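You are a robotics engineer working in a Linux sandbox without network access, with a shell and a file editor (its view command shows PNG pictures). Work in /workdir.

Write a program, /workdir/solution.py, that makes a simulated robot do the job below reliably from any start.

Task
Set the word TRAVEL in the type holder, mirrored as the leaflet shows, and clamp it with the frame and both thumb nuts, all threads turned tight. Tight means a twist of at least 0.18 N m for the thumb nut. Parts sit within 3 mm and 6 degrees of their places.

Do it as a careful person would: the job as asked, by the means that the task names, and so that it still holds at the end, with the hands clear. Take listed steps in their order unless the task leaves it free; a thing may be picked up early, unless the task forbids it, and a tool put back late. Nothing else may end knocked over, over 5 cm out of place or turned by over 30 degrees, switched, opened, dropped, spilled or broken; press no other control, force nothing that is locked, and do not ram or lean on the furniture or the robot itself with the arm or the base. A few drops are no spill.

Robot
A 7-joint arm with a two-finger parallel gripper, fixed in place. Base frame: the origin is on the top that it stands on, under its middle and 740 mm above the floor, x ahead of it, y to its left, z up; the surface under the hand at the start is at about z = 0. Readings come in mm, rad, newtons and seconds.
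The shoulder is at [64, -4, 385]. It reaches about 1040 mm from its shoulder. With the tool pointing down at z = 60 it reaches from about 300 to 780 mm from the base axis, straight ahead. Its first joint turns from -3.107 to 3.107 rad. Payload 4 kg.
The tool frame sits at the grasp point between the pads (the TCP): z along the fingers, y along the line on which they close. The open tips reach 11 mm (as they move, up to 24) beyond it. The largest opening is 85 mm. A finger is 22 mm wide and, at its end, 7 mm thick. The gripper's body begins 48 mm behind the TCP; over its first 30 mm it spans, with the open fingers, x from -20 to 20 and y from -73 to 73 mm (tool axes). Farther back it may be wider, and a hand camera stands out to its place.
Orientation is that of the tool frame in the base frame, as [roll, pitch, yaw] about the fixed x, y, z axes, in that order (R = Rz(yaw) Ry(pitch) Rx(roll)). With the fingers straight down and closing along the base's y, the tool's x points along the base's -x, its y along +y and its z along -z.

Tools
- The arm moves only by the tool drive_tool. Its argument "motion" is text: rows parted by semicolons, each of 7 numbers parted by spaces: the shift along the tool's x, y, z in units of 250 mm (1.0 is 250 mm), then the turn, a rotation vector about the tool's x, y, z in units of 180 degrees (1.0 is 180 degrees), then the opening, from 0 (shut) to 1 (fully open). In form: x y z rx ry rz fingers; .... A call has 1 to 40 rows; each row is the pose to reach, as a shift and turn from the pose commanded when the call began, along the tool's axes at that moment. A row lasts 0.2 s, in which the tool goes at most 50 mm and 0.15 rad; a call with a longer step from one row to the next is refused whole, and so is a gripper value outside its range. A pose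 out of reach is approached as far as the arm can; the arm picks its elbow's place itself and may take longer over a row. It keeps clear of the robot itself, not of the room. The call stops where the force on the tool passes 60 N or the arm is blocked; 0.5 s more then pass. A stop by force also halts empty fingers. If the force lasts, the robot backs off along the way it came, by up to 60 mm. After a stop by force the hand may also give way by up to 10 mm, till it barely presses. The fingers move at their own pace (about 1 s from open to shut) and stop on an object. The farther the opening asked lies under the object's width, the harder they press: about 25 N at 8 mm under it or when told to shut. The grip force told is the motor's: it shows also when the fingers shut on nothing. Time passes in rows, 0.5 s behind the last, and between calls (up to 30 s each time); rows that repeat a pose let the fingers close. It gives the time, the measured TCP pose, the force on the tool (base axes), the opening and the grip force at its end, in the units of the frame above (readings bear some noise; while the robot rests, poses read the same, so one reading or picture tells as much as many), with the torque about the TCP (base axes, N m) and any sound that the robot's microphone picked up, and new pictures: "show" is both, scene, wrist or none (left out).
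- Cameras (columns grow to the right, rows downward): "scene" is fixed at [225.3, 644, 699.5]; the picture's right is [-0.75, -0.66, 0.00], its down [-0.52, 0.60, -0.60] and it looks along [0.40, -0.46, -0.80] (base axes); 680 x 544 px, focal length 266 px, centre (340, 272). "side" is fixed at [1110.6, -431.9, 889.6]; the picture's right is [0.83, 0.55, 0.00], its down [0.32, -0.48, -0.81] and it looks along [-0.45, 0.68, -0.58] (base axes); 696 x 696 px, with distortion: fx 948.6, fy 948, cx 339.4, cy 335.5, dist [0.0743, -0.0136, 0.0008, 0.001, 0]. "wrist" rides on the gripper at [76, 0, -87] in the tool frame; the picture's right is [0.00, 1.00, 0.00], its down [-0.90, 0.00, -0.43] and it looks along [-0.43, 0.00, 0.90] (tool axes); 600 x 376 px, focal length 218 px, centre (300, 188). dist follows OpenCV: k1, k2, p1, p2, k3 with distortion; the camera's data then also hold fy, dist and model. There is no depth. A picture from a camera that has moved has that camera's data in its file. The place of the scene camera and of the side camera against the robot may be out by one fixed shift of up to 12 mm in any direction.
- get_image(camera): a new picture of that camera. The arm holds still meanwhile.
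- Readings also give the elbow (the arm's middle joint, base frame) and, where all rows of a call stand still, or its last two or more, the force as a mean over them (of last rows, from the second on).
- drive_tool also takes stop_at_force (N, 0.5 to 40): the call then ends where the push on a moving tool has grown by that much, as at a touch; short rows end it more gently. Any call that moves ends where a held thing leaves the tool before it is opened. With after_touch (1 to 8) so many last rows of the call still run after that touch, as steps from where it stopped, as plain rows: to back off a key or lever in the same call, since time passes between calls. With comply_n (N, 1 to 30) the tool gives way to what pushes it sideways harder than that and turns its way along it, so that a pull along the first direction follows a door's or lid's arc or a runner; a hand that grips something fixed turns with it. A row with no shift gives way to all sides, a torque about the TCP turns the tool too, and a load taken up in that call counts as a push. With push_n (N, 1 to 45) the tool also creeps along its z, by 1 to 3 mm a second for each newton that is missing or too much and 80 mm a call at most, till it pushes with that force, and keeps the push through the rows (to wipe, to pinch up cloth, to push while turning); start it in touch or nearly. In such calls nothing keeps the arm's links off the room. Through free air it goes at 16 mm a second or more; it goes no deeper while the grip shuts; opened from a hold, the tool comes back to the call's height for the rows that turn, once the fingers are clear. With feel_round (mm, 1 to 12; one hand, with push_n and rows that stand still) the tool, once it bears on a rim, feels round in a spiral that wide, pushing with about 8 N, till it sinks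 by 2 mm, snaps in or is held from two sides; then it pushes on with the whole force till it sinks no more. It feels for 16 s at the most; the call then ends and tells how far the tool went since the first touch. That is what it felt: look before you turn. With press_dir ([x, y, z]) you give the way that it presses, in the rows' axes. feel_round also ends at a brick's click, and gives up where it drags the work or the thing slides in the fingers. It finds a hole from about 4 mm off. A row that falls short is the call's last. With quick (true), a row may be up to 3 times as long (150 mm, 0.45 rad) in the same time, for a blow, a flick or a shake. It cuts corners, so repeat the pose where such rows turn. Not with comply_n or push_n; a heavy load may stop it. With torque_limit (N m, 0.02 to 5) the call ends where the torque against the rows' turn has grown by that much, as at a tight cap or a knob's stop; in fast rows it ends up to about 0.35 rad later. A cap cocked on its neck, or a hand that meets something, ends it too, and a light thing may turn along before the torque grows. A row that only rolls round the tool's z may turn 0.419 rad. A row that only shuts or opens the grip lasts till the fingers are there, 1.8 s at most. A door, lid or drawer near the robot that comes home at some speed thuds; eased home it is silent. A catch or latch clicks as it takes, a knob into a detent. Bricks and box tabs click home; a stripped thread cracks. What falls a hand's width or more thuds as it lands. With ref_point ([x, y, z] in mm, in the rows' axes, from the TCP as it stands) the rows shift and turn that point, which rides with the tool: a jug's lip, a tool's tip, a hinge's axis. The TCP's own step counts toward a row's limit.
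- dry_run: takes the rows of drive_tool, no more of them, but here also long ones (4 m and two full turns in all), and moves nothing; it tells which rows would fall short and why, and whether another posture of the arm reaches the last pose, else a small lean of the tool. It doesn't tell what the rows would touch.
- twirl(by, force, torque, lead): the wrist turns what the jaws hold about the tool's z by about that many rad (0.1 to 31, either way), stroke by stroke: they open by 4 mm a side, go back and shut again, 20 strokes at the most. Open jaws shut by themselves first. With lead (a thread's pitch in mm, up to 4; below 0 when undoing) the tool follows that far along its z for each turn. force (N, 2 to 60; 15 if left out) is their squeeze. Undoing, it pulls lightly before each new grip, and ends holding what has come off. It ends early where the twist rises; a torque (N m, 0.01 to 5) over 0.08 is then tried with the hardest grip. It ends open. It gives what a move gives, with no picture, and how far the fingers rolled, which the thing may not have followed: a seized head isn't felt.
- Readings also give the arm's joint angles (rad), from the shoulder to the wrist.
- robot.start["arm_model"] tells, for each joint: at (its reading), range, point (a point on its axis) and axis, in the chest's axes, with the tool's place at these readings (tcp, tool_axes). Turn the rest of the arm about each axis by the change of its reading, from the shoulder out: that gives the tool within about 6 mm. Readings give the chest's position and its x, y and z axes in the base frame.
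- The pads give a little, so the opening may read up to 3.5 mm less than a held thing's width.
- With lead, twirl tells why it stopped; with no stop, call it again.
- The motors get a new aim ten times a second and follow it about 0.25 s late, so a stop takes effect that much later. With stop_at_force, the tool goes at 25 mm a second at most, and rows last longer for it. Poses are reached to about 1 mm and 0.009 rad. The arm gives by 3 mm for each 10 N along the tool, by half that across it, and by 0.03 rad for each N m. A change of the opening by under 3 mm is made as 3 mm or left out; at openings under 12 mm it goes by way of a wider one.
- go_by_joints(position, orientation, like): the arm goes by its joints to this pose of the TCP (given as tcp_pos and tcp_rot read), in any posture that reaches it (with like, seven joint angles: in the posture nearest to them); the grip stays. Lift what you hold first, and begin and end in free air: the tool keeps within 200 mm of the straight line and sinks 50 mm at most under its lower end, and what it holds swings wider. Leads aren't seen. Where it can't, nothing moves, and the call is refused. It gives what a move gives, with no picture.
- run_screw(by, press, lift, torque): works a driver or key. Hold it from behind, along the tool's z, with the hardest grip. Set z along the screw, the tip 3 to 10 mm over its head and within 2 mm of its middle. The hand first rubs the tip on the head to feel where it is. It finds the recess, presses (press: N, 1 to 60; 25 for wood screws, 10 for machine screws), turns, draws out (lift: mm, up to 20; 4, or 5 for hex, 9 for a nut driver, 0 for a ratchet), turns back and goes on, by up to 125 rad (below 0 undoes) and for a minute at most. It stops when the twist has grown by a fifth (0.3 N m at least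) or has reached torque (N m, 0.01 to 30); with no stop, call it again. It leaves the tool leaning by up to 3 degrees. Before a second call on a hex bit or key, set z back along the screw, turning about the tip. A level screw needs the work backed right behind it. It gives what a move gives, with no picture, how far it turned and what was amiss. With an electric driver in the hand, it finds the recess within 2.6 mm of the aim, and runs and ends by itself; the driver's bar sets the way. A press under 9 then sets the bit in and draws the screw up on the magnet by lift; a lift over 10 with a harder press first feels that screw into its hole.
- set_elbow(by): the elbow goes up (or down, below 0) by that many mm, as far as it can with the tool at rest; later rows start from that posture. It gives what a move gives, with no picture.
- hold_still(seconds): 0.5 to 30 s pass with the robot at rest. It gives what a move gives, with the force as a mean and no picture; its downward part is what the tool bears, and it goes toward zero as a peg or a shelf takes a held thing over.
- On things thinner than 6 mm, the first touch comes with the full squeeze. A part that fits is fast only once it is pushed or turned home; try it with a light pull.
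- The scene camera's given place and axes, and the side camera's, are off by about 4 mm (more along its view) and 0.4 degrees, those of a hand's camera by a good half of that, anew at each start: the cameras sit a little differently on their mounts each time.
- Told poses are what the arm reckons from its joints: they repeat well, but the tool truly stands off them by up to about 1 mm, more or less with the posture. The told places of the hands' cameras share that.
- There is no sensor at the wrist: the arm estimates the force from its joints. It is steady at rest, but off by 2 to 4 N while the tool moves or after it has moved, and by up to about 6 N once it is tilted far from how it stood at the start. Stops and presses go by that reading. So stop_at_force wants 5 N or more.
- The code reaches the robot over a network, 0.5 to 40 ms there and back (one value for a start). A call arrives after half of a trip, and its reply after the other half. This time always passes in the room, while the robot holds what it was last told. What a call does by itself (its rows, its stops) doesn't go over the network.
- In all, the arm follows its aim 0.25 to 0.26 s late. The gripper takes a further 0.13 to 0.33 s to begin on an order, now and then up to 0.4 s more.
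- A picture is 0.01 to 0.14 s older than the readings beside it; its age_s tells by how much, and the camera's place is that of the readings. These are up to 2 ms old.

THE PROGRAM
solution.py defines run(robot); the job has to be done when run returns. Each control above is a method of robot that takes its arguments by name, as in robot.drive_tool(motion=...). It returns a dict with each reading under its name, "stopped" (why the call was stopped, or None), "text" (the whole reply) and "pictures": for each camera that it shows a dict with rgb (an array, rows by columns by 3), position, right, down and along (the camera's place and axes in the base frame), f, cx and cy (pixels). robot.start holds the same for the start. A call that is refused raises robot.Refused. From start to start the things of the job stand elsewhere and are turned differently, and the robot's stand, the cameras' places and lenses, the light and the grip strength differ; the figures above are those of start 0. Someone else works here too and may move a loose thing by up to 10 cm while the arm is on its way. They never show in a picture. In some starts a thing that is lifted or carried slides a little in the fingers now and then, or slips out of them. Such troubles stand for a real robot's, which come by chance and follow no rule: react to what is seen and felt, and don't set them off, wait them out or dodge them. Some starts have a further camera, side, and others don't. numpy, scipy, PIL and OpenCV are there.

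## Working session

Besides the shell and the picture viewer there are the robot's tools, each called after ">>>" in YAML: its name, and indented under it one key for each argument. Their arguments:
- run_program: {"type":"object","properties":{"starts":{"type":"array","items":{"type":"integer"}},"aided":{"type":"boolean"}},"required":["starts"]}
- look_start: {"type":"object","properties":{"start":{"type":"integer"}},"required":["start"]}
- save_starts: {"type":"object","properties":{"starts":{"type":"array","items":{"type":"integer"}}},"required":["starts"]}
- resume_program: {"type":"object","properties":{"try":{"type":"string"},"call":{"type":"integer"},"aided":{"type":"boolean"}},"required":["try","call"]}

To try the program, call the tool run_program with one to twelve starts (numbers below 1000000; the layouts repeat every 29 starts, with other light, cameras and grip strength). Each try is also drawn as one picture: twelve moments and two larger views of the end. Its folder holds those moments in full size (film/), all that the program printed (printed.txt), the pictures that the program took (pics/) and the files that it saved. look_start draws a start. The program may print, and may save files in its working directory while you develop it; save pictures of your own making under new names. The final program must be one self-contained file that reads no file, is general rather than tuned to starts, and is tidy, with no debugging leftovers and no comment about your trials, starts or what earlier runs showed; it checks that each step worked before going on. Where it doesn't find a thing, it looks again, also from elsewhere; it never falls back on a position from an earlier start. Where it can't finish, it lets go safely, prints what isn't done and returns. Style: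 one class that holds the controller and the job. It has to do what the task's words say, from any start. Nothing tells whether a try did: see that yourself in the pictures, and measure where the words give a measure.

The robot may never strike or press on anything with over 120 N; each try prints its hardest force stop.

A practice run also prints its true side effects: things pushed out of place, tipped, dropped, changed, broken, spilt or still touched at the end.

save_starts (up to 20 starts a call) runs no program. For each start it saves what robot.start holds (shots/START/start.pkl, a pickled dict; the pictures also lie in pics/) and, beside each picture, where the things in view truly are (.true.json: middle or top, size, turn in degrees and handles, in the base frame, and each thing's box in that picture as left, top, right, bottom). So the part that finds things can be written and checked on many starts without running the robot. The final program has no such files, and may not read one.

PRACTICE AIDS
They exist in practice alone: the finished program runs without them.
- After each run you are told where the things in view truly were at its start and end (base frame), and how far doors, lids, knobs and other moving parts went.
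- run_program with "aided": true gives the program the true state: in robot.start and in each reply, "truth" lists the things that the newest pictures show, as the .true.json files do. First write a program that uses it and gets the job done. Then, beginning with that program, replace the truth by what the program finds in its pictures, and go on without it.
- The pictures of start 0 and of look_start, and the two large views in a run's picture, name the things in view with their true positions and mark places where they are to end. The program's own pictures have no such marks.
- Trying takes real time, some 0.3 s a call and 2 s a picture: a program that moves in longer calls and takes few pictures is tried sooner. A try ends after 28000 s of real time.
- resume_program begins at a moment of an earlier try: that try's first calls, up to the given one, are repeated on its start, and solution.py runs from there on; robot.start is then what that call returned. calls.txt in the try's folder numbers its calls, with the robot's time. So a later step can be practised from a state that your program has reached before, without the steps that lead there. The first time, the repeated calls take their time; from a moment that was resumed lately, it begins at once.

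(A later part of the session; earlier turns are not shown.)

>>> run_program:
  starts: [226,227,228,229,230,231,232,233,234,235,236,237]

```text
start 226: the program ran to its end; ended at 1138 s after 426 calls; force stops 0; side effects: none; picture: runs/040_start226/film.png
truly, at the start (base frame, mm): letter t sort middle [318.0, -254.0, 12.0], turned 72.0 degrees; letter r sort middle [234.0, -149.0, 12.0], turned 142.0 degrees; letter a sort middle [439.0, -384.0, 12.0], turned -120.0 degrees; letter v sort middle [434.0, -80.0, 12.0], turned 97.0 degrees; letter e sort middle [376.0, -400.0, 12.0], turned 37.0 degrees; letter l sort middle [263.0, -191.0, 12.0], turned -1.0 degrees; clamp frame middle [667.0, -240.0, 13.0], turned -135.0 degrees; thumb nut middle [826.0, -54.0, 7.0], turned -7.0 degrees; thumb nut middle [627.0, -129.0, 7.0], turned -108.0 degrees; letter f sort middle [432.0, -207.0, 18.0], turned 45.0 degrees; leaflet middle [383.0, 90.0, 133.0], turned 54.0 degrees; letter k sort middle [511.0, -286.0, 18.0], turned 45.0 degrees; type board middle [435.0, -244.0, 5.0], turned 45.0 degrees
truly, at the end (base frame, mm): letter t sort middle [598.0, -45.0, 42.0], turned 45.0 degrees; letter r sort middle [587.0, -57.0, 42.0], turned 45.0 degrees; letter a sort middle [575.0, -68.0, 42.0], turned 45.0 degrees; letter v sort middle [564.0, -79.0, 42.0], turned 45.0 degrees; letter e sort middle [553.0, -91.0, 42.0], turned 45.0 degrees; letter l sort middle [541.0, -102.0, 42.0], turned 45.0 degrees; clamp frame middle [570.0, -74.0, 37.0], turned 45.0 degrees; thumb nut middle [636.0, -7.0, 36.0], turned 116.0 degrees; thumb nut middle [502.0, -141.0, 36.0], turned 25.0 degrees; leaflet middle [383.0, 90.0, 133.0], turned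 54.0 degrees; letter f sort middle [432.0, -207.0, 18.0], turned 45.0 degrees; type board middle [435.0, -244.0, 5.0], turned 45.0 degrees; letter k sort middle [511.0, -286.0, 18.0], turned 45.0 degrees; knobbed cover middle [191.0, -283.0, 9.0], turned -135.0 degrees
Trouble with the step 'set the T': the T has left the fingers.
Trouble with the step 'start the first nut': the nut has left the fingers.
The word is set and clamped.
cpu 35 t 1138 calls 426 pics 98 arm 139

start 227: the program ran to its end; ended at 1134 s after 384 calls; force stops 0; side effects: none; picture: runs/040_start227/film.png
truly, at the start (base frame, mm): letter t sort middle [494.0, 158.0, 12.0], turned 14.0 degrees; letter r sort middle [624.0, 154.0, 12.0], turned -143.0 degrees; letter a sort middle [511.0, 308.0, 18.0], turned 48.0 degrees; letter v sort middle [400.0, 292.0, 18.0], turned -56.0 degrees; letter e sort middle [538.0, 189.0, 12.0], turned -74.0 degrees; letter l sort middle [360.0, 398.0, 12.0], turned -85.0 degrees; clamp frame middle [565.0, 466.0, 13.0], turned 75.0 degrees; thumb nut middle [447.0, 659.0, 7.0], turned 34.0 degrees; thumb nut middle [515.0, 669.0, 7.0], turned 43.0 degrees; letter k sort middle [559.0, 301.0, 18.0], turned 91.0 degrees; type board middle [476.0, 276.0, 5.0], turned 91.0 degrees; letter f sort middle [447.0, 299.0, 18.0], turned 91.0 degrees; knobbed cover middle [335.0, 85.0, 9.0], turned -90.0 degrees; stud box middle [255.0, 85.0, 10.0], turned -90.0 degrees; long divider middle [275.0, -5.0, 19.0], turned 0.0 degrees; cross divider middle [275.0, -45.0, 19.0], turned 0.0 degrees
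truly, at the end (base frame, mm): letter t sort middle [455.0, 541.0, 42.0], turned 90.0 degrees; letter r sort middle [455.0, 525.0, 42.0], turned 90.0 degrees; letter a sort middle [455.0, 509.0, 42.0], turned 90.0 degrees; letter v sort middle [455.0, 493.0, 42.0], turned 90.0 degrees; letter e sort middle [455.0, 477.0, 42.0], turned 90.0 degrees; letter l sort middle [455.0, 460.0, 42.0], turned 90.0 degrees; clamp frame middle [455.0, 501.0, 37.0], turned -90.0 degrees; thumb nut middle [455.0, 595.0, 36.0], turned 132.0 degrees; thumb nut middle [455.0, 405.0, 36.0], turned 62.0 degrees; letter f sort middle [447.0, 299.0, 18.0], turned 91.0 degrees; leaflet middle [180.0, 458.0, 133.0], turned 99.0 degrees; letter k sort middle [559.0, 301.0, 18.0], turned 91.0 degrees; type board middle [476.0, 276.0, 5.0], turned 91.0 degrees
The word is set and clamped.
cpu 33 t 1134 calls 384 pics 90 arm 157

start 228: the program ran to its end; ended at 1478 s after 563 calls; force stops 0; side effects: none; picture: runs/040_start228/film.png
truly, at the start (base frame, mm): letter t sort middle [439.0, -60.0, 12.0], turned -140.0 degrees; letter r sort middle [611.0, -203.0, 12.0], turned 90.0 degrees; letter a sort middle [476.0, -292.0, 18.0], turned -168.0 degrees; letter v sort middle [419.0, -146.0, 18.0], turned -36.0 degrees; letter e sort middle [613.0, -150.0, 12.0], turned 144.0 degrees; letter l sort middle [345.0, -248.0, 12.0], turned -145.0 degrees; clamp frame middle [753.0, -42.0, 13.0], turned -149.0 degrees; thumb nut middle [889.0, 41.0, 7.0], turned -79.0 degrees; thumb nut middle [706.0, 125.0, 7.0], turned 164.0 degrees; leaflet middle [398.0, 128.0, 133.0], turned 49.0 degrees
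truly, at the end (base frame, mm): letter t sort middle [633.0, -10.0, 42.0], turned 45.0 degrees; letter r sort middle [622.0, -21.0, 42.0], turned 45.0 degrees; letter a sort middle [611.0, -33.0, 42.0], turned 45.0 degrees; letter v sort middle [600.0, -44.0, 42.0], turned 45.0 degrees; letter e sort middle [588.0, -55.0, 42.0], turned 45.0 degrees; letter l sort middle [576.0, -67.0, 42.0], turned 44.0 degrees; clamp frame middle [605.0, -38.0, 37.0], turned -135.0 degrees; thumb nut middle [537.0, -106.0, 36.0], turned -175.0 degrees; thumb nut middle [672.0, 28.0, 36.0], turned -89.0 degrees; leaflet middle [398.0, 128.0, 133.0], turned 49.0 degrees; letter f sort middle [457.0, -198.0, 18.0], turned 43.0 degrees; type board middle [458.0, -235.0, 5.0], turned 43.0 degrees; letter k sort middle [533.0, -280.0, 18.0], turned 43.0 degrees
Trouble with the step 'set the T': the T has left the fingers.
Trouble with the step 'start the second nut': the nut has left the fingers.
The word is set and clamped.
cpu 89 t 1478 calls 563 pics 145 arm 126

start 229: the program ran to its end; ended at 1160 s after 358 calls; force stops 0; side effects: none; picture: runs/040_start229/film.png
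truly, at the start (base frame, mm): letter t sort middle [652.0, -109.0, 12.0], turned 110.0 degrees; letter r sort middle [334.0, -258.0, 12.0], turned -174.0 degrees; letter a sort middle [412.0, -298.0, 12.0], turned -97.0 degrees; letter v sort middle [490.0, 24.0, 12.0], turned -148.0 degrees; letter e sort middle [352.0, -97.0, 12.0], turned 84.0 degrees; letter l sort middle [505.0, -22.0, 12.0], turned -124.0 degrees; clamp frame middle [755.0, 10.0, 13.0], turned -121.0 degrees; thumb nut middle [620.0, 94.0, 7.0], turned -120.0 degrees; thumb nut middle [471.0, -77.0, 7.0], turned -60.0 degrees; leaflet middle [387.0, 136.0, 133.0], turned 41.0 degrees
truly, at the end (base frame, mm): letter t sort middle [633.0, -10.0, 42.0], turned 45.0 degrees; letter r sort middle [622.0, -21.0, 42.0], turned 45.0 degrees; letter a sort middle [611.0, -33.0, 42.0], turned 45.0 degrees; letter v sort middle [599.0, -44.0, 42.0], turned 45.0 degrees; letter e sort middle [588.0, -55.0, 42.0], turned 45.0 degrees; letter l sort middle [576.0, -67.0, 42.0], turned 45.0 degrees; clamp frame middle [605.0, -39.0, 37.0], turned 45.0 degrees; thumb nut middle [672.0, 28.0, 36.0], turned -1.0 degrees; thumb nut middle [537.0, -106.0, 36.0], turned 61.0 degrees; leaflet middle [387.0, 136.0, 133.0], turned 41.0 degrees; letter f sort middle [467.0, -172.0, 18.0], turned 45.0 degrees; type board middle [470.0, -209.0, 5.0], turned 45.0 degrees; letter k sort middle [547.0, -251.0, 18.0], turned 45.0 degrees
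The word is set and clamped.
cpu 33 t 1160 calls 358 pics 88 arm 146

start 230: the program ran to its end; ended at 1890 s after 736 calls; force stops 0; side effects: none; picture: runs/040_start230/film.png
truly, at the start (base frame, mm): letter t sort middle [637.0, -154.0, 12.0], turned 111.0 degrees; letter r sort middle [383.0, -312.0, 12.0], turned 157.0 degrees; letter a sort middle [403.0, -227.0, 12.0], turned 132.0 degrees; letter v sort middle [545.0, -237.0, 18.0], turned -82.0 degrees; letter e sort middle [673.0, -190.0, 12.0], turned 171.0 degrees; letter l sort middle [528.0, -21.0, 12.0], turned 79.0 degrees; clamp frame middle [765.0, -10.0, 13.0], turned 65.0 degrees; thumb nut middle [595.0, 104.0, 7.0], turned -140.0 degrees; thumb nut middle [840.0, 123.0, 7.0], turned 25.0 degrees; knobbed cover middle [262.0, -212.0, 9.0], turned -135.0 degrees; letter f sort middle [492.0, -132.0, 18.0], turned 49.0 degrees; type board middle [497.0, -169.0, 5.0], turned 49.0 degrees; stud box middle [205.0, -156.0, 10.0], turned -135.0 degrees; letter k sort middle [576.0, -206.0, 18.0], turned 49.0 degrees; long divider middle [156.0, -233.0, 19.0], turned -45.0 degrees; cross divider middle [127.0, -262.0, 19.0], turned -45.0 degrees
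truly, at the end (base frame, mm): letter t sort middle [669.0, 25.0, 42.0], turned 45.0 degrees; letter r sort middle [658.0, 14.0, 42.0], turned 45.0 degrees; letter a sort middle [646.0, 3.0, 42.0], turned 45.0 degrees; letter v sort middle [635.0, -9.0, 42.0], turned 45.0 degrees; letter e sort middle [623.0, -20.0, 42.0], turned 45.0 degrees; letter l sort middle [611.0, -32.0, 42.0], turned 45.0 degrees; clamp frame middle [640.0, -3.0, 37.0], turned 45.0 degrees; thumb nut middle [707.0, 64.0, 36.0], turned -34.0 degrees; thumb nut middle [573.0, -71.0, 36.0], turned -71.0 degrees; letter f sort middle [492.0, -132.0, 18.0], turned 49.0 degrees; leaflet middle [407.0, 154.0, 133.0], turned 40.0 degrees; letter k sort middle [576.0, -206.0, 18.0], turned 49.0 degrees; type board middle [497.0, -169.0, 5.0], turned 49.0 degrees
Trouble with the step 'start the second nut': the nut has left the fingers.
Trouble with the step 'start the second nut': the nut has left the fingers.
Trouble with the step 'start the second nut': the nut has left the fingers.
Trouble with the step 'start the second nut': the nut has left the fingers.
The word is set and clamped.
cpu 133 t 1890 calls 735 pics 178 arm 130

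start 231: the program ran to its end; ended at 1366 s after 548 calls; force stops 0; side effects: none; picture: runs/040_start231/film.png
truly, at the start (base frame, mm): letter t sort middle [387.0, -641.0, 12.0], turned -92.0 degrees; letter r sort middle [366.0, -525.0, 12.0], turned -142.0 degrees; letter a sort middle [172.0, -214.0, 12.0], turned 45.0 degrees; letter v sort middle [410.0, -387.0, 12.0], turned -177.0 degrees; letter e sort middle [80.0, -389.0, 12.0], turned 135.0 degrees; letter l sort middle [346.0, -611.0, 12.0], turned -72.0 degrees; clamp frame middle [565.0, -602.0, 13.0], turned -4.0 degrees; thumb nut middle [517.0, -330.0, 7.0], turned -135.0 degrees; thumb nut middle [486.0, -528.0, 7.0], turned 86.0 degrees; knobbed cover middle [35.0, -335.0, 9.0], turned -180.0 degrees; long divider middle [-55.0, -275.0, 19.0], turned -90.0 degrees; cross divider middle [-95.0, -275.0, 19.0], turned -90.0 degrees; cross divider middle [-135.0, -275.0, 19.0], turned -90.0 degrees; divider rest middle [-115.0, -275.0, 7.0], turned -180.0 degrees; stud box middle [35.0, -255.0, 10.0], turned -180.0 degrees; cross divider middle [-175.0, -275.0, 19.0], turned -90.0 degrees
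truly, at the end (base frame, mm): letter t sort middle [491.0, -455.0, 42.0], turned 0.0 degrees; letter r sort middle [475.0, -455.0, 42.0], turned 0.0 degrees; letter a sort middle [459.0, -455.0, 42.0], turned 0.0 degrees; letter v sort middle [443.0, -455.0, 42.0], turned 0.0 degrees; letter e sort middle [427.0, -455.0, 42.0], turned 0.0 degrees; letter l sort middle [411.0, -455.0, 42.0], turned 0.0 degrees; clamp frame middle [451.0, -455.0, 37.0], turned 0.0 degrees; thumb nut middle [545.0, -455.0, 36.0], turned -18.0 degrees; thumb nut middle [355.0, -455.0, 36.0], turned -140.0 degrees; leaflet middle [436.0, -178.0, 133.0], turned 2.0 degrees; letter f sort middle [259.0, -452.0, 18.0], turned 0.0 degrees; type board middle [235.0, -480.0, 5.0], turned 0.0 degrees; letter k sort middle [259.0, -564.0, 18.0], turned 0.0 degrees
Trouble with the step 'set the L': the L sits badly in the fingers.
Trouble with the step 'set the L': the L sits badly in the fingers.
Trouble with the step 'set the L': the L sits badly in the fingers.
The word is set and clamped.
cpu 51 t 1366 calls 547 pics 126 arm 151

start 232: the program ran to its end; ended at 1498 s after 529 calls; force stops 0; side effects: none; picture: runs/040_start232/film.png
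truly, at the start (base frame, mm): letter t sort middle [399.0, 274.0, 18.0], turned 42.0 degrees; letter r sort middle [326.0, 181.0, 12.0], turned -38.0 degrees; letter a sort middle [417.0, 318.0, 18.0], turned 148.0 degrees; letter v sort middle [620.0, 317.0, 12.0], turned 46.0 degrees; letter e sort middle [494.0, 155.0, 12.0], turned -124.0 degrees; letter l sort middle [609.0, 396.0, 12.0], turned -117.0 degrees; clamp frame middle [570.0, 569.0, 13.0], turned -89.0 degrees; thumb nut middle [581.0, 745.0, 7.0], turned 125.0 degrees; thumb nut middle [537.0, 384.0, 7.0], turned -149.0 degrees; leaflet middle [201.0, 493.0, 133.0], turned 93.0 degrees
truly, at the end (base frame, mm): letter t sort middle [455.0, 541.0, 42.0], turned 90.0 degrees; letter r sort middle [455.0, 525.0, 42.0], turned 90.0 degrees; letter a sort middle [455.0, 509.0, 42.0], turned 90.0 degrees; letter v sort middle [455.0, 493.0, 42.0], turned 90.0 degrees; letter e sort middle [455.0, 477.0, 42.0], turned 90.0 degrees; letter l sort middle [455.0, 460.0, 42.0], turned 89.0 degrees; clamp frame middle [455.0, 500.0, 37.0], turned -90.0 degrees; thumb nut middle [455.0, 405.0, 36.0], turned -70.0 degrees; thumb nut middle [455.0, 595.0, 36.0], turned -38.0 degrees; leaflet middle [201.0, 493.0, 133.0], turned 93.0 degrees; letter f sort middle [452.0, 309.0, 18.0], turned 90.0 degrees; type board middle [480.0, 285.0, 5.0], turned 90.0 degrees; letter k sort middle [564.0, 309.0, 18.0], turned 90.0 degrees
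Trouble with the step 'set the R': the R has left the fingers.
Trouble with the step 'set the A': the A has left the fingers.
Trouble with the step 'set the E': the E has left the fingers.
Trouble with the step 'set the E': the sort has left the fingers.
The word is set and clamped.
cpu 77 t 1498 calls 529 pics 130 arm 78

start 233: the program ran to its end; ended at 1320 s after 401 calls; force stops 0; side effects: none; picture: runs/040_start233/film.png
truly, at the start (base frame, mm): letter t sort middle [382.0, -415.0, 12.0], turned -76.0 degrees; letter r sort middle [445.0, -47.0, 12.0], turned 71.0 degrees; letter a sort middle [291.0, -244.0, 12.0], turned 40.0 degrees; letter v sort middle [586.0, -205.0, 12.0], turned -123.0 degrees; letter e sort middle [466.0, -397.0, 8.0], turned 76.0 degrees; letter l sort middle [638.0, -247.0, 12.0], turned -114.0 degrees; clamp frame middle [702.0, -104.0, 13.0], turned 46.0 degrees; thumb nut middle [560.0, -246.0, 7.0], turned 75.0 degrees; thumb nut middle [525.0, 9.0, 7.0], turned 114.0 degrees; leaflet middle [354.0, 53.0, 133.0], turned 47.0 degrees; letter f sort middle [432.0, -207.0, 18.0], turned 45.0 degrees
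truly, at the end (base frame, mm): letter t sort middle [598.0, -45.0, 42.0], turned 45.0 degrees; letter r sort middle [587.0, -57.0, 42.0], turned 45.0 degrees; letter a sort middle [575.0, -68.0, 42.0], turned 45.0 degrees; letter v sort middle [564.0, -80.0, 42.0], turned 45.0 degrees; letter e sort middle [553.0, -91.0, 42.0], turned 45.0 degrees; letter l sort middle [541.0, -102.0, 42.0], turned 45.0 degrees; clamp frame middle [570.0, -74.0, 37.0], turned -135.0 degrees; thumb nut middle [502.0, -141.0, 36.0], turned -152.0 degrees; thumb nut middle [636.0, -7.0, 36.0], turned -154.0 degrees; leaflet middle [354.0, 53.0, 133.0], turned 47.0 degrees; letter f sort middle [432.0, -207.0, 18.0], turned 45.0 degrees; type board middle [435.0, -244.0, 5.0], turned 45.0 degrees; letter k sort middle [511.0, -286.0, 18.0], turned 45.0 degrees
The word is set and clamped.
cpu 50 t 1320 calls 401 pics 96 arm 145

start 234: the program ran to its end; ended at 1494 s after 500 calls; force stops 0; side effects: none; picture: runs/040_start234/film.png
truly, at the start (base frame, mm): letter t sort middle [402.0, -257.0, 12.0], turned 51.0 degrees; letter r sort middle [514.0, -9.0, 12.0], turned 83.0 degrees; letter a sort middle [567.0, -310.0, 12.0], turned 43.0 degrees; letter v sort middle [621.0, -189.0, 12.0], turned -51.0 degrees; letter e sort middle [493.0, -389.0, 12.0], turned 99.0 degrees; letter l sort middle [465.0, -342.0, 12.0], turned -154.0 degrees; clamp frame middle [718.0, -96.0, 13.0], turned 74.0 degrees; thumb nut middle [689.0, 188.0, 7.0], turned -151.0 degrees; thumb nut middle [605.0, 70.0, 7.0], turned 82.0 degrees; letter f sort middle [467.0, -172.0, 18.0], turned 45.0 degrees; letter k sort middle [547.0, -251.0, 18.0], turned 45.0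 degrees; type board middle [470.0, -209.0, 5.0], turned 45.0 degrees; leaflet middle [369.0, 76.0, 133.0], turned 37.0 degrees; knobbed cover middle [226.0, -247.0, 9.0], turned -135.0 degrees; stud box middle [170.0, -191.0, 10.0], turned -135.0 degrees
truly, at the end (base frame, mm): letter t sort middle [634.0, -10.0, 42.0], turned 45.0 degrees; letter r sort middle [622.0, -21.0, 42.0], turned 45.0 degrees; letter a sort middle [611.0, -33.0, 42.0], turned 45.0 degrees; letter v sort middle [600.0, -44.0, 42.0], turned 45.0 degrees; letter e sort middle [588.0, -55.0, 42.0], turned 45.0 degrees; letter l sort middle [577.0, -67.0, 42.0], turned 45.0 degrees; clamp frame middle [605.0, -38.0, 37.0], turned -135.0 degrees; thumb nut middle [537.0, -106.0, 36.0], turned -58.0 degrees; thumb nut middle [672.0, 28.0, 36.0], turned -148.0 degrees; leaflet middle [369.0, 76.0, 133.0], turned 37.0 degrees; letter f sort middle [467.0, -172.0, 18.0], turned 45.0 degrees; type board middle [470.0, -209.0, 5.0], turned 45.0 degrees; letter k sort middle [547.0, -251.0, 18.0], turned 45.0 degrees; knobbed cover middle [226.0, -247.0, 9.0], turned -135.0 degrees; stud box middle [170.0, -191.0, 10.0], turned -135.0 degrees; cufflink pad middle [113.0, -134.0, 13.0], turned -135.0 degrees
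Trouble with the step 'set the E': the E has left the fingers.
Trouble with the step 'set the E': the sort has left the fingers.
The word is set and clamped.
cpu 76 t 1494 calls 500 pics 127 arm 132

start 235: the program ran to its end; ended at 1310 s after 437 calls; force stops 0; side effects: none; picture: runs/040_start235/film.png
truly, at the start (base frame, mm): letter t sort middle [342.0, 388.0, 12.0], turned 162.0 degrees; letter r sort middle [416.0, 267.0, 18.0], turned 82.0 degrees; letter a sort middle [576.0, 277.0, 18.0], turned 14.0 degrees; letter v sort middle [401.0, 173.0, 12.0], turned 33.0 degrees; letter e sort middle [613.0, 424.0, 12.0], turned 14.0 degrees; letter l sort middle [531.0, 176.0, 12.0], turned -125.0 degrees; clamp frame middle [555.0, 584.0, 13.0], turned -70.0 degrees; thumb nut middle [644.0, 562.0, 7.0], turned 52.0 degrees; thumb nut middle [351.0, 432.0, 7.0], turned -111.0 degrees; knobbed cover middle [335.0, 85.0, 9.0], turned -90.0 degrees; long divider middle [275.0, -5.0, 19.0], turned 0.0 degrees; cross divider middle [275.0, -45.0, 19.0], turned 0.0 degrees; cross divider middle [275.0, -85.0, 19.0], turned 0.0 degrees; divider rest middle [275.0, -65.0, 7.0], turned -90.0 degrees; cross divider middle [275.0, -125.0, 19.0], turned 0.0 degrees; stud box middle [255.0, 85.0, 10.0], turned -90.0 degrees
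truly, at the end (base frame, mm): letter t sort middle [455.0, 541.0, 42.0], turned 90.0 degrees; letter r sort middle [455.0, 525.0, 42.0], turned 90.0 degrees; letter a sort middle [455.0, 509.0, 42.0], turned 90.0 degrees; letter v sort middle [455.0, 493.0, 42.0], turned 90.0 degrees; letter e sort middle [455.0, 477.0, 42.0], turned 90.0 degrees; letter l sort middle [455.0, 460.0, 42.0], turned 89.0 degrees; clamp frame middle [455.0, 501.0, 37.0], turned -90.0 degrees; thumb nut middle [455.0, 595.0, 36.0], turned 174.0 degrees; thumb nut middle [455.0, 405.0, 36.0], turned 0.0 degrees; leaflet middle [189.0, 425.0, 133.0], turned 94.0 degrees; letter f sort middle [447.0, 315.0, 18.0], turned 92.0 degrees; type board middle [475.0, 291.0, 5.0], turned 92.0 degrees; letter k sort middle [558.0, 318.0, 18.0], turned 92.0 degrees
Trouble with the step 'set the R': the fingers didn't get hold of the R.
The word is set and clamped.
cpu 50 t 1310 calls 437 pics 102 arm 152

start 236: the program ran to its end; ended at 1211 s after 367 calls; force stops 0; side effects: none; picture: runs/040_start236/film.png
truly, at the start (base frame, mm): letter t sort middle [564.0, -221.0, 12.0], turned 60.0 degrees; letter r sort middle [494.0, -405.0, 12.0], turned -53.0 degrees; letter a sort middle [426.0, -284.0, 18.0], turned 97.0 degrees; letter v sort middle [650.0, -211.0, 12.0], turned -103.0 degrees; letter e sort middle [413.0, -379.0, 12.0], turned 51.0 degrees; letter l sort middle [275.0, -179.0, 12.0], turned 135.0 degrees; clamp frame middle [744.0, -100.0, 13.0], turned 36.0 degrees; thumb nut middle [775.0, 103.0, 7.0], turned -153.0 degrees; thumb nut middle [570.0, 60.0, 7.0], turned -131.0 degrees; letter f sort middle [432.0, -207.0, 18.0], turned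 45.0 degrees; type board middle [435.0, -244.0, 5.0], turned 45.0 degrees; letter k sort middle [511.0, -286.0, 18.0], turned 45.0 degrees; knobbed cover middle [191.0, -283.0, 9.0], turned -135.0 degrees; stud box middle [134.0, -226.0, 10.0], turned -135.0 degrees; long divider middle [85.0, -304.0, 19.0], turned -45.0 degrees; cross divider middle [57.0, -332.0, 19.0], turned -45.0 degrees
truly, at the end (base frame, mm): letter t sort middle [598.0, -45.0, 42.0], turned 45.0 degrees; letter r sort middle [587.0, -57.0, 42.0], turned 45.0 degrees; letter a sort middle [575.0, -68.0, 42.0], turned 45.0 degrees; letter v sort middle [564.0, -79.0, 42.0], turned 45.0 degrees; letter e sort middle [553.0, -91.0, 42.0], turned 45.0 degrees; letter l sort middle [541.0, -102.0, 42.0], turned 45.0 degrees; clamp frame middle [570.0, -74.0, 37.0], turned 45.0 degrees; thumb nut middle [502.0, -141.0, 36.0], turned -32.0 degrees; thumb nut middle [636.0, -7.0, 36.0], turned 0.0 degrees; leaflet middle [379.0, 114.0, 133.0], turned 34.0 degrees; letter f sort middle [432.0, -207.0, 18.0], turned 45.0 degrees; type board middle [435.0, -244.0, 5.0], turned 45.0 degrees; letter k sort middle [511.0, -286.0, 18.0], turned 45.0 degrees
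Trouble with the step 'start the second nut': the nut has left the fingers.
The word is set and clamped.
cpu 34 t 1211 calls 367 pics 84 arm 126

start 237: the program ran to its end; ended at 1321 s after 439 calls; force stops 0; side effects: none; picture: runs/040_start237/film.png
truly, at the start (base frame, mm): letter t sort middle [215.0, 450.0, 18.0], turned -30.0 degrees; letter r sort middle [203.0, 239.0, 12.0], turned -109.0 degrees; letter a sort middle [395.0, 431.0, 12.0], turned -161.0 degrees; letter v sort middle [275.0, 566.0, 12.0], turned 113.0 degrees; letter e sort middle [65.0, 480.0, 12.0], turned 104.0 degrees; letter l sort middle [444.0, 380.0, 12.0], turned -53.0 degrees; clamp frame middle [542.0, 519.0, 13.0], turned 14.0 degrees; thumb nut middle [664.0, 617.0, 7.0], turned -36.0 degrees; thumb nut middle [372.0, 603.0, 7.0], turned 166.0 degrees; letter f sort middle [255.0, 394.0, 18.0], turned 45.0 degrees; leaflet middle [200.0, 703.0, 133.0], turned 39.0 degrees; type board middle [258.0, 357.0, 5.0], turned 45.0 degrees; letter k sort middle [334.0, 315.0, 18.0], turned 45.0 degrees; knobbed cover middle [14.0, 318.0, 9.0], turned -135.0 degrees; stud box middle [-42.0, 375.0, 10.0], turned -135.0 degrees; cufflink pad middle [-99.0, 431.0, 13.0], turned -135.0 degrees
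truly, at the end (base frame, mm): letter t sort middle [421.0, 556.0, 42.0], turned 45.0 degrees; letter r sort middle [410.0, 544.0, 42.0], turned 45.0 degrees; letter a sort middle [399.0, 533.0, 42.0], turned 45.0 degrees; letter v sort middle [387.0, 522.0, 42.0], turned 45.0 degrees; letter e sort middle [376.0, 511.0, 42.0], turned 45.0 degrees; letter l sort middle [365.0, 499.0, 42.0], turned 45.0 degrees; clamp frame middle [393.0, 528.0, 37.0], turned 45.0 degrees; thumb nut middle [325.0, 460.0, 36.0], turned 108.0 degrees; thumb nut middle [460.0, 594.0, 36.0], turned -43.0 degrees; letter f sort middle [255.0, 394.0, 18.0], turned 45.0 degrees; leaflet middle [200.0, 703.0, 133.0], turned 39.0 degrees; type board middle [258.0, 357.0, 5.0], turned 45.0 degrees; letter k sort middle [334.0, 315.0, 18.0], turned 45.0 degrees; knobbed cover middle [14.0, 318.0, 9.0], turned -135.0 degrees; stud box middle [-42.0, 375.0, 10.0], turned -135.0 degrees
Trouble with the step 'set the T': the T sits badly in the fingers.
Trouble with the step 'recover': the T has left the fingers.
Trouble with the step 'lay the frame on': the frame has left the fingers.
The word is set and clamped.
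cpu 39 t 1321 calls 439 pics 99 arm 205
```

```bash
cd /workdir; python dev/mine.py 040; echo; grep -n "" runs/040_start231/log.txt | sed -n '/set_sort/,$p' | grep -n "sits badly" ; awk '/^set_sort/{n++} n>=6 && n<=9' runs/040_start231/log.txt | cut -c1-230 | head -120
```

```text
040_start226 set_sort@19: STOP | set_sort@105: 1 shifts | start_nut@271: STOP | start_nut@289: 1 shifts
040_start227 start_nut@231: 1 shifts | start_nut@304: 1 shifts
040_start228 set_sort@23: STOP | set_sort@98: 1 surveys, 1 shifts | start_nut@392: 1 shifts, STOP | start_nut@416: 3 shifts
040_start229 set_sort@193: 2 descents
040_start230 start_nut@287: 1 shifts, STOP | start_nut@310: 3 shifts, REFUSED, STOP | start_nut@394: 3 shifts, STOP | start_nut@505: 3 shifts, STOP | start_nut@587: 3 shifts
040_start231 set_sort@95: 1 shifts | set_sort@282: 1 shifts | lay_frame@330: 4 descents, 1 shifts, REFUSED | start_nut@446: 2 tries, 1 surveys, 1 shifts
040_start232 set_sort@70: STOP | set_sort@130: 1 shifts, STOP | set_sort@196: STOP | set_sort@213: 1 shifts, STOP | set_sort@268: 1 shifts, ARM-LEAF | lay_frame@354: 1 shifts | start_nut@447: 1 shifts
040_start233 set_sort@169: 1 shifts | tighten_nut@364: 5 spells
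040_start234 set_sort@166: STOP | set_sort@183: 1 shifts, STOP | set_sort@239: 2 shifts | tighten_nut@464: 5 spells
040_start235 set_sort@83: 1 surveys | set_sort@229: 2 descents | lay_frame@262: 1 shifts | start_nut@305: 1 shifts
040_start236 start_nut@280: STOP | tighten_nut@330: 5 spells
040_start237 recover@55: STOP | set_sort@102: 1 shifts | set_sort@200: 1 shifts | lay_frame@271: STOP | start_nut@354: 1 shifts

138:143:  !! measure_held: the L sits badly in the fingers
139:144:!! set_sort: the L sits badly in the fingers
158:163:  !! measure_held: the L sits badly in the fingers
159:164:!! set_sort: the L sits badly in the fingers
178:183:  !! measure_held: the L sits badly in the fingers
179:184:!! set_sort: the L sits badly in the fingers
set_sort [] t=396 call=206 pic=60
  fetch [L, <(4, 4)>] t=396 call=206 pic=60
    find [L] t=396 call=206 pic=60
      examine [[347.7, -610.9, 13.6]] t=396 call=206 pic=60
      -> [<L [-103.6, -155.7, 0.0] -71.8>] 
    -> <L [-103.6, -155.7, 0.0] -71.8> 
    pick [<L [-103.6, -155.7, 0.0] -71.8>, [344.9, -604.8, 33.8, -71.8, 0.0], 20, 32] t=399 call=210 pic=62
      feel [[0, 0, -34.60]] t=405 call=213 pic=62
      -> -0.20 tcp(H) [-104.9, -150.5, 33.6] F(H) [1.8, -0.9, 3.3] w 32.3 
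  measure_held [] t=415 call=217 pic=62
  !! measure_held: the L sits badly in the fingers
!! set_sort: the L sits badly in the fingers
recover [] t=415 call=218 pic=63
  set_down [[344.9, -604.8, 33.8, -71.8, 0.0]] t=416 call=219 pic=63
    feel [[0, 0, -37.97]] t=421 call=221 pic=63
    -> 3.90 tcp(H) [-105.1, -151.2, 33.7] F(H) [-0.9, 0.5, 8.1] w 19.9 
    release [] t=428 call=223 pic=63
    -> <L [-103.4, -156.3, 0.1] -71.6> tcp(H) [-105.1, -150.8, 60.0] F(H) [2.2, -0.8, 0.1] w 27.9 
check_holder [] t=432 call=226 pic=63
-> None row [<T [40.6, 0.8, 30.0] -0.2>, <R [24.5, 1.1, 30.0] 0.4>, <A [8.5, 0.8, 30.0] 0.2>, <V [-7.4, 0.8, 30.0] -0.1>, <E [-23.6, 0.8, 30.0] -0.3>] frame None nuts [] tight set() strays []
set_sort [] t=438 call=231 pic=65
  fetch [L, <(4, 4)>] t=438 call=231 pic=65
    find [L] t=438 call=231 pic=65
      examine [[346.8, -610.6, 13.7]] t=438 call=231 pic=65
      -> [<L [-102.8, -155.7, 0.0] -71.6>] 
    -> <L [-102.8, -155.7, 0.0] -71.6> 
    pick [<L [-102.8, -155.7, 0.0] -71.6>, [345.7, -604.8, 33.8, -71.6, 0.0], 20, 32] t=441 call=235 pic=67
      feel [[0, 0, -31.85]] t=447 call=239 pic=67
      -> 0.00 tcp(H) [-104.2, -150.4, 33.8] F(H) [1.3, -1.1, 2.1] w 32.3 
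  measure_held [] t=457 call=243 pic=67
  !! measure_held: the L sits badly in the fingers
!! set_sort: the L sits badly in the fingers
recover [] t=457 call=244 pic=68
  set_down [[345.7, -604.8, 33.8, -71.6, 0.0]] t=458 call=245 pic=68
    feel [[0, 0, -38.06]] t=463 call=247 pic=68
    -> 4.40 tcp(H) [-103.9, -150.8, 34.2] F(H) [-0.2, 0.7, 8.9] w 19.9 
    release [] t=470 call=249 pic=68
    -> <L [-102.2, -156.0, 0.1] -71.3> tcp(H) [-104.0, -150.1, 59.7] F(H) [0.7, -0.1, 0.7] w 27.9 
check_holder [] t=474 call=252 pic=68
-> None row [<T [40.5, 0.6, 30.0] -0.1>, <R [24.4, 0.9, 30.0] 0.5>, <A [8.4, 0.6, 30.0] 0.1>, <V [-7.5, 0.6, 30.0] -0.1>, <E [-23.7, 0.6, 30.0] 0.0>] frame None nuts [] tight set() strays []
set_sort [] t=480 call=257 pic=70
  fetch [L, <(4, 4)>] t=480 call=257 pic=70
    find [L] t=480 call=257 pic=70
      examine [[348.0, -610.3, 13.8]] t=480 call=257 pic=70
      -> [<L [-101.8, -155.6, 0.0] -71.3>] 
    -> <L [-101.8, -155.6, 0.0] -71.3> 
    pick [<L [-101.8, -155.6, 0.0] -71.3>, [346.7, -604.6, 33.8, -71.3, 0.0], 20, 32] t=484 call=261 pic=72
      feel [[0, 0, -34.60]] t=489 call=264 pic=72
      -> 0.00 tcp(H) [-103.8, -150.6, 33.8] F(H) [-0.0, -1.3, 3.6] w 32.3 
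  measure_held [] t=499 call=268 pic=72
  !! measure_held: the L sits badly in the fingers
!! set_sort: the L sits badly in the fingers
recover [] t=499 call=269 pic=73
  set_down [[346.7, -604.6, 33.8, -71.3, 0.0]] t=500 call=270 pic=73
    feel [[0, 0, -38.18]] t=505 call=272 pic=73
    -> 4.10 tcp(H) [-102.8, -150.8, 33.9] F(H) [-0.3, -1.4, 3.1] w 19.9 stopped in row 3: the force on the tool 
    release [] t=512 call=274 pic=73
    -> <L [-101.2, -155.9, -0.0] -71.3> tcp(H) [-102.6, -151.3, 63.7] F(H) [-0.3, -1.6, 0.2] w 27.9 
check_holder [] t=516 call=277 pic=73
-> None row [<T [40.7, 0.8, 30.0] -0.3>, <R [24.6, 1.0, 30.0] 0.4>, <A [8.6, 0.7, 30.0] 0.1>, <V [-7.4, 0.7, 30.0] -0.1>, <E [-23.6, 0.8, 30.0] -0.1>] frame None nuts [] tight set() strays []
set_sort [] t=522 call=282 pic=75
  fetch [L, <(4, 4)>] t=522 call=282 pic=75
    find [L] t=522 call=282 pic=75
      examine [[349.1, -610.2, 13.6]] t=522 call=282 pic=75
      -> [<L [-100.5, -156.0, 0.0] -71.4>] 
    -> <L [-100.5, -156.0, 0.0] -71.4> 
    shift_part [<L [-100.5, -156.0, 0.0] -71.4>, <(4, 4)>] t=526 call=286 pic=77
      pick [<L [-100.5, -156.0, 0.0] -71.4>, [349.8, -610.3, 30.3, 18.6, 0.0], 16, 28.00] t=533 call=290 pic=79
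        feel [[0, 0, -31.97]] t=543 call=294 pic=79
        -> -0.40 tcp(H) [-101.0, -156.0, 29.9] F(H) [0.7, -0.2, 1.8] w 28.3 
      set_down [[351.2, -555.3, 30.3, 18.6, 0.0]] t=549 call=297 pic=79
        feel [[0, 0, -38.03]] t=551 call=299 pic=79
        -> 3.70 tcp(H) [-98.9, -101.6, 30.0] F(H) [-1.0, -0.2, 8.8] w 16.0 
        release [] t=558 call=301 pic=79
        -> <L [-98.3, -101.3, 0.1] -71.5> tcp(H) [-99.0, -100.8, 56.2] F(H) [0.3, -1.9, 1.5] w 23.9 
    find [L] t=561 call=303 pic=79
      examine [[351.9, -555.6, 13.7]] t=561 call=303 pic=79
      -> [<L [-99.8, -101.4, 0.0] -71.2>] 
    -> <L [-99.8, -101.4, 0.0] -71.2> 
    pick [<L [-99.8, -101.4, 0.0] -71.2>, [348.7, -550.5, 33.8, -71.2, 0.0], 20, 32] t=567 call=309 pic=81
      feel [[0, 0, -32.15]] t=577 call=313 pic=81
      -> -0.50 tcp(H) [-101.0, -96.3, 33.3] F(H) [0.5, -2.3, 3.9] w 32.3 
  measure_held [] t=587 call=317 pic=81
  -> None grip [4.86, 0.0, 33.4] pitch 0.0
  feel [[0, 0, -22.91]] t=588 call=319 pic=82
  -> 5.10 tcp(H) [-49.8, -0.1, 75.5] F(H) [-0.3, -1.5, 2.2] w 19.9 stopped in row 16: the force on the tool
  feel [[10.3, 0.0, 0.0]] t=592 call=321 pic=82
  -> 5.01 tcp(H) [-44.4, -0.2, 77.1] F(H) [-2.2, -1.2, -0.5] w 19.9 stopped in row 14: the force on the tool
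  feel [[0, 0, -9.30]] t=596 call=322 pic=82
  -> 0.10 tcp(H) [-44.5, -0.3, 67.9] F(H) [0.7, -1.5, 2.5] w 19.9 
  release [] t=598 call=323 pic=82
  -> <L [-39.6, -0.2, 34.5] -0.1> tcp(H) [-44.4, -0.1, 98.3] F(H) [0.2, -0.6, 0.0] w 27.9 
check_holder [] t=601 call=325 pic=82
-> None row [<T [41.0, -1.6, 30.0] -0.1>, <R [25.0, -1.3, 30.0] 0.2>, <A [9.0, -1.5, 30.0] -0.0>, <V [-7.0, -1.6, 30.0] -0.1>, <E [-22.9, -1.5, 30.0] 0.3>, <L [-38.9, -1.5, 30.0] -0.1>] frame None nuts [] tight set() strays []
lay_frame [] t=610 call=330 pic=84
  fetch [frame, <(4, 4)>] t=610 call=330 pic=84
    find [frame] t=610 call=330 pic=84
      examine_frame [<frame [114.5, -147.5, 0.0] -4.2>] t=610 call=330 pic=84
      -> [<frame [113.9, -147.4, 0.0] -4.1>] 
    -> <frame [113.9, -147.4, 0.0] -4.1> 
    shift_part [<frame [113.9, -147.4, 0.0] -4.1>, <(4, 4)>] t=620 call=334 pic=86
      pick [<frame [113.9, -147.4, 0.0] -4.1>, [557.3, -601.2, 42.9, -4.1, 20.0], 36, 48.00] t=628 call=339 pic=88
        feel [[0, 0, -32.00]] t=637 call=341 pic=88
        -> -0.19 tcp(H) [106.5, -147.1, 42.7] F(H) [1.5, -1.6, 2.8] w 47.7 
      set_down [[126.7, -521.5, 42.9, -94.1, 20.0]] t=644 call=344 pic=88
      REFUSED go_by_joints it found no way there; nothing moved [-73.  53.  -1.  92. -73.  17.  91.] [ -80.   47.    0.  112. -112.   -5.   99.] [ 127. -521.   88.]
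        feel [[0, 0, -38.06]] t=659 call=350 pic=88
        -> 4.41 tcp(H) [-323.2, -67.2, 43.3] F(H) [-0.1, -1.3, -0.5] w 35.9 stopped in row 3: the force on the tool 
        release [] t=666 call=352 pic=88
        -> <frame [-323.7, -74.3, 0.1] -94.1> tcp(H) [-323.0, -68.2, 73.5] F(H) [0.7, -0.8, 0.9] w 44.3 
    find [frame] t=669 call=354 pic=88
      examine_frame [<frame [-323.7, -74.3, 0.1] -94.1>] t=669 call=354 pic=88
      -> [<frame [-323.6, -74.9, 0.0] -94.1>] 
    -> <frame [-323.6, -74.9, 0.0] -94.1> 
    pick [<frame [-323.6, -74.9, 0.0] -94.1>, [126.6, -529.3, 42.1, 265.9, 0.0], 36, 48] t=679 call=361 pic=90
      feel [[0, 0, -32.00]] t=689 call=363 pic=90
      -> -0.30 tcp(H) [-323.8, -75.3, 41.8] F(H) [0.4, -0.6, 2.1] w 48.1 
  measure_held [] t=698 call=367 pic=90
  -> None grip [-1.81, 0.0, 43.35] pitch 0.3
  feel [[0, 0, -20.92]] t=700 call=369 pic=91
```

```bash
cd /workdir && sed -n 1,70p runs/040_start237/log.txt | cut -c1-230; cat dev/lib.py
```

```text
locate_holder [] t=0 call=0 pic=0
locate_leaflet [] t=8 call=3 pic=1
-> [<view>, <view>] 
calibrate [[<view>, <view>]] t=13 call=7 pic=3
-> None [392.7 526.4   0. ] 44.94 mount [-0.64  0.51  2.03 -0.   -0.03  0.15] wood [0.17 0.29 5.14]
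set_sort [] t=38 call=19 pic=8
  fetch [T, <(4, 4)>] t=38 call=19 pic=8
    find [T] t=38 call=19 pic=8
      survey [] t=38 call=19 pic=8
      -> None <spot [-401.7, 221.7, 0.0] -44.9>0.12 <spot [-416.4, 122.2, 0.0] -44.9>0.19 <spot [-268.3, 194.4, 0.0] -44.9>0.36 <spot [-335.8, -68.3, 0.0] -44.9>0.44 <spot [-175.0, 71.6, 0.0] -44.9>0.35 <spot [-189.7, 1.7, 0.0] -4
      examine [[371.0, 603.3, 14.5]] t=61 call=34 pic=15
      -> [<nut [39.3, 68.6, 0.0] -44.9>] 
      examine [[275.2, 564.3, 14.5]] t=70 call=38 pic=17
      -> [<V [-55.3, 110.8, 0.0] 67.7>] 
      examine [[218.3, 453.5, 14.5]] t=74 call=42 pic=19
      -> [<T [-183.0, 69.8, 6.0] 104.4>] 
    -> <T [-183.0, 69.8, 6.0] 104.4> 
    pick [<T [-183.0, 69.8, 6.0] 104.4>, [218.7, 443.7, 39.8, 149.3, 0.0], 20, 32] t=78 call=46 pic=21
      feel [[0, 0, -32.00]] t=84 call=49 pic=21
      -> 0.00 tcp(H) [-181.9, 64.4, 39.8] F(H) [0.2, -0.6, 0.7] w 32.3 
  measure_held [] t=96 call=54 pic=21
  !! measure_held: the T sits badly in the fingers
!! set_sort: the T sits badly in the fingers
recover [] t=96 call=55 pic=22
  set_down [[218.7, 443.7, 39.8, 149.3, 0.0]] t=97 call=56 pic=22
      STOP the held thing left the tool; the commanded pose is now the measured one 0.0
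  !! set_down: the T has left the fingers
!! recover: the T has left the fingers
recover [] t=103 call=58 pic=22
check_holder [] t=104 call=59 pic=22
-> None row [] frame None nuts [] tight set() strays []
set_sort [] t=110 call=64 pic=24
  fetch [T, <(4, 4)>] t=110 call=64 pic=24
    find [T] t=110 call=64 pic=24
      examine [[392.0, 432.6, 14.5]] t=110 call=64 pic=24
      -> [<A [-65.3, -69.8, 0.0] 153.7>] 
      examine [[439.9, 378.7, 14.5]] t=114 call=68 pic=26
      -> [<L [-67.2, -140.8, 0.0] -98.4>] 
      examine [[335.1, 315.8, 14.5]] t=117 call=72 pic=28
      -> [<K [-190.9, -109.3, 6.0] -0.3>] 
      examine [[257.2, 393.6, 14.5]] t=120 call=76 pic=30
      -> [<F [-191.0, 2.7, 6.0] -0.5>] 
      examine [[223.1, 455.2, 14.5]] t=123 call=80 pic=32
      -> [<T [-170.1, 68.1, 6.0] -87.1>] 
    -> <T [-170.1, 68.1, 6.0] -87.1> 
    pick [<T [-170.1, 68.1, 6.0] -87.1>, [220.1, 458.2, 39.8, -42.2, 0.0], 20, 32] t=126 call=84 pic=34
      feel [[0, 0, -32.00]] t=141 call=87 pic=34
      -> 0.10 tcp(H) [-170.9, 73.9, 39.9] F(H) [-0.2, -0.5, 1.8] w 32.3 
  measure_held [] t=153 call=91 pic=34
  -> None grip [4.7, 0.0, 33.78] pitch -0.0
  feel [[0, 0, -25.99]] t=154 call=93 pic=35
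  -> 0.40 tcp(H) [30.1, -1.4, 68.2] F(H) [1.3, -2.0, 2.2] w 20.4 
  feel [[8.1, 8.1, 0.0]] t=158 call=94 pic=35
  -> 6.47 tcp(H) [35.1, -0.8, 66.9] F(H) [-1.0, 0.6, 0.4] w 20.4 stopped in row 11: the force on the tool
  release [] t=161 call=95 pic=35
  -> <T [39.5, -1.0, 33.1] -0.3> tcp(H) [35.1, -0.2, 97.8] F(H) [-0.1, 0.9, 0.1] w 28.4 
check_holder [] t=164 call=97 pic=35
-> None row [<T [40.5, -0.4, 30.0] -1.5>] frame None nuts [] tight set() strays []
set_sort [] t=173 call=102 pic=37
  fetch [R, <(4, 4)>] t=173 call=102 pic=37
    find [R] t=173 call=102 pic=37
      examine [[664.5, 615.2, 14.5]] t=173 call=102 pic=37
      -> [<nut [255.2, -128.7, 0.0] -44.9>] 
      examine [[203.3, 240.9, 14.5]] t=180 call=106 pic=39
      -> [<R [-337.3, -70.4, 0.0] -154.2>] 
    -> <R [-337.3, -70.4, 0.0] -154.2> 
    shift_part [<R [-337.3, -70.4, 0.0] -154.2>, <(4, 4)>] t=190 call=113 pic=41
      pick [<R [-337.3, -70.4, 0.0] -154.2>, [203.6, 238.3, 30.3, 70.7, 0.0], 20, 32] t=196 call=117 pic=43
        feel [[0, 0, -32.03]] t=205 call=120 pic=43
        -> -0.60 tcp(H) [-337.5, -70.2, 29.7] F(H) [0.1, 0.8, 0.7] w 32.1 
import sys,glob,os,pickle,time,json; sys.path.insert(0,'/workdir/dev')
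from util import sheet,load,loadpic,dataset,DATA
for _f in sorted(glob.glob('/workdir/dev/p[0-9]*.py')): exec(compile(open(_f).read(),_f,'exec'))
def toolpose(tcp,rot):
    T=shift(*tcp); T[:3,:3]=Rotation.from_euler('xyz',rot).as_matrix(); return T
def views_of(run):
    m=dataset(run); V=[]
    for t in m['tags']:
        v=make_view(t['pic'],toolpose(t['tcp'],t['rot']),85); v.tag=t['tag']; v.info=t['info']; V.append(v)
    c=run+'/calib.pkl'
    if os.path.exists(c):
        m['holder'],m['mount']=load(c)
        for v in V: v.camera=v.told@m['mount']
    return m,V
def logview(r):
    v=make_view(r['pictures']['wrist'],toolpose(r['tcp_pos'],r['tcp_rot']),r['gripper_width']); v.tag=r['tag']; return v
def img(v): return np.ascontiguousarray(v.rgb[:,:,::-1]).astype(np.uint8)
def draw(v,pts,k=2,col=(0,255,0),im=None):
    if im is None: im=cv2.resize(img(v),None,fx=k,fy=k,interpolation=cv2.INTER_CUBIC)
    for q in project(v,pts).reshape(-1,2):
        if abs(q).max()<1e4 and q.min()>0: im[max(0,int(q[1]*k)):int(q[1]*k)+1,max(0,int(q[0]*k)):int(q[0]*k)+1]=col
    return im
def xyy(T): return np.round([*T[:3,3],heading(T[:3,0])],1)
np.set_printoptions(suppress=True,linewidth=200,precision=2)
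def wood_of(V,H):
    pts=apply(H,grid(spread(-400,200,10),spread(-150,100,10),[0]))
    return np.median(np.vstack([sample(v.colour,project(v,pts[in_sight(v,pts)])) for v in V if v.tag=='survey']),0)
def true_holder(s):
    import layouts
    T=layouts.things(s); c,hy,_,_=layouts.holder(T); return T,level(c[0],c[1],0,hy)
_AM=pickle.load(open('/workdir/shots/0/start.pkl','rb'))
def fk(q,start=_AM):
    m=start['arm_model']; T=np.eye(4)
    for p,ax,at,a in zip(m['point'],m['axis'],m['at'],q):
        p=np.array(p,float); T=T@shift(*p)@turn(*(np.array(ax)*np.degrees(a-at)))@shift(*-p)
    E=shift(*m['tcp']); E[:3,:3]=np.array(m['tool_axes']).T
    return shift(*start['chest position'])@T@E
def run_views(run,mount=None):
    """views of a run's wrist pictures (index = pic counter; 0 = start)"""
    V=[]; seat=None
    for f in sorted(glob.glob(run+'/pics/*wrist.png')):
        j=json.load(open(f[:-3]+'json')); j['rgb']=cv2.imread(f)[:,:,::-1]
        told=shift(*j['position']); told[:3,:3]=np.stack([j[n] for n in ('right','down','along')],1)
        if seat is None:
            s=pickle.load(open('/workdir/shots/0/start.pkl','rb')); p=s['pictures']['wrist']
            t0=shift(*p['position']); t0[:3,:3]=np.stack([p[n] for n in ('right','down','along')],1)
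            seat=inverse(toolpose(s['tcp_pos'],s['tcp_rot']))@t0
        v=make_view(j,told@inverse(seat),85); v.file=f
        if mount is not None: v.camera=v.told@nudge(mount)
        V.append(v)
    return V
class Views:
    """lazy views of a run's wrist pictures (index = pic counter); .job() gives a saved state"""
    def __init__(s,run):
        s.run='/workdir/runs/'+run; s.files=sorted(glob.glob(s.run+'/pics/*wrist.png'),key=lambda f:int(os.path.basename(f).split('_')[0]))
        s.states=sorted(int(f.split('_')[-1][:-4]) for f in glob.glob(s.run+'/state_*.pkl'))
        s.st=s.job(); p=_AM['pictures']['wrist']; t0=shift(*p['position']); t0[:3,:3]=np.stack([p[n] for n in ('right','down','along')],1)
        s.seat=inverse(toolpose(_AM['tcp_pos'],_AM['tcp_rot']))@t0
    def job(s,call=None):
        J=Typesetter.__new__(Typesetter); J.__dict__.update(pickle.load(open(f"{s.run}/state_{s.states[-1] if call is None else call}.pkl",'rb'))); return J
    def __getitem__(s,i):
        f=s.files[i]; j=json.load(open(f[:-3]+'json')); j['rgb']=cv2.imread(f)[:,:,::-1]
        told=shift(*j['position']); told[:3,:3]=np.stack([j[n] for n in ('right','down','along')],1)
        v=make_view(j,told@inverse(s.seat),85); v.camera=v.told@nudge(s.st.mount); v.stuff=brass_and_dark(v,s.st.wood); return v
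```

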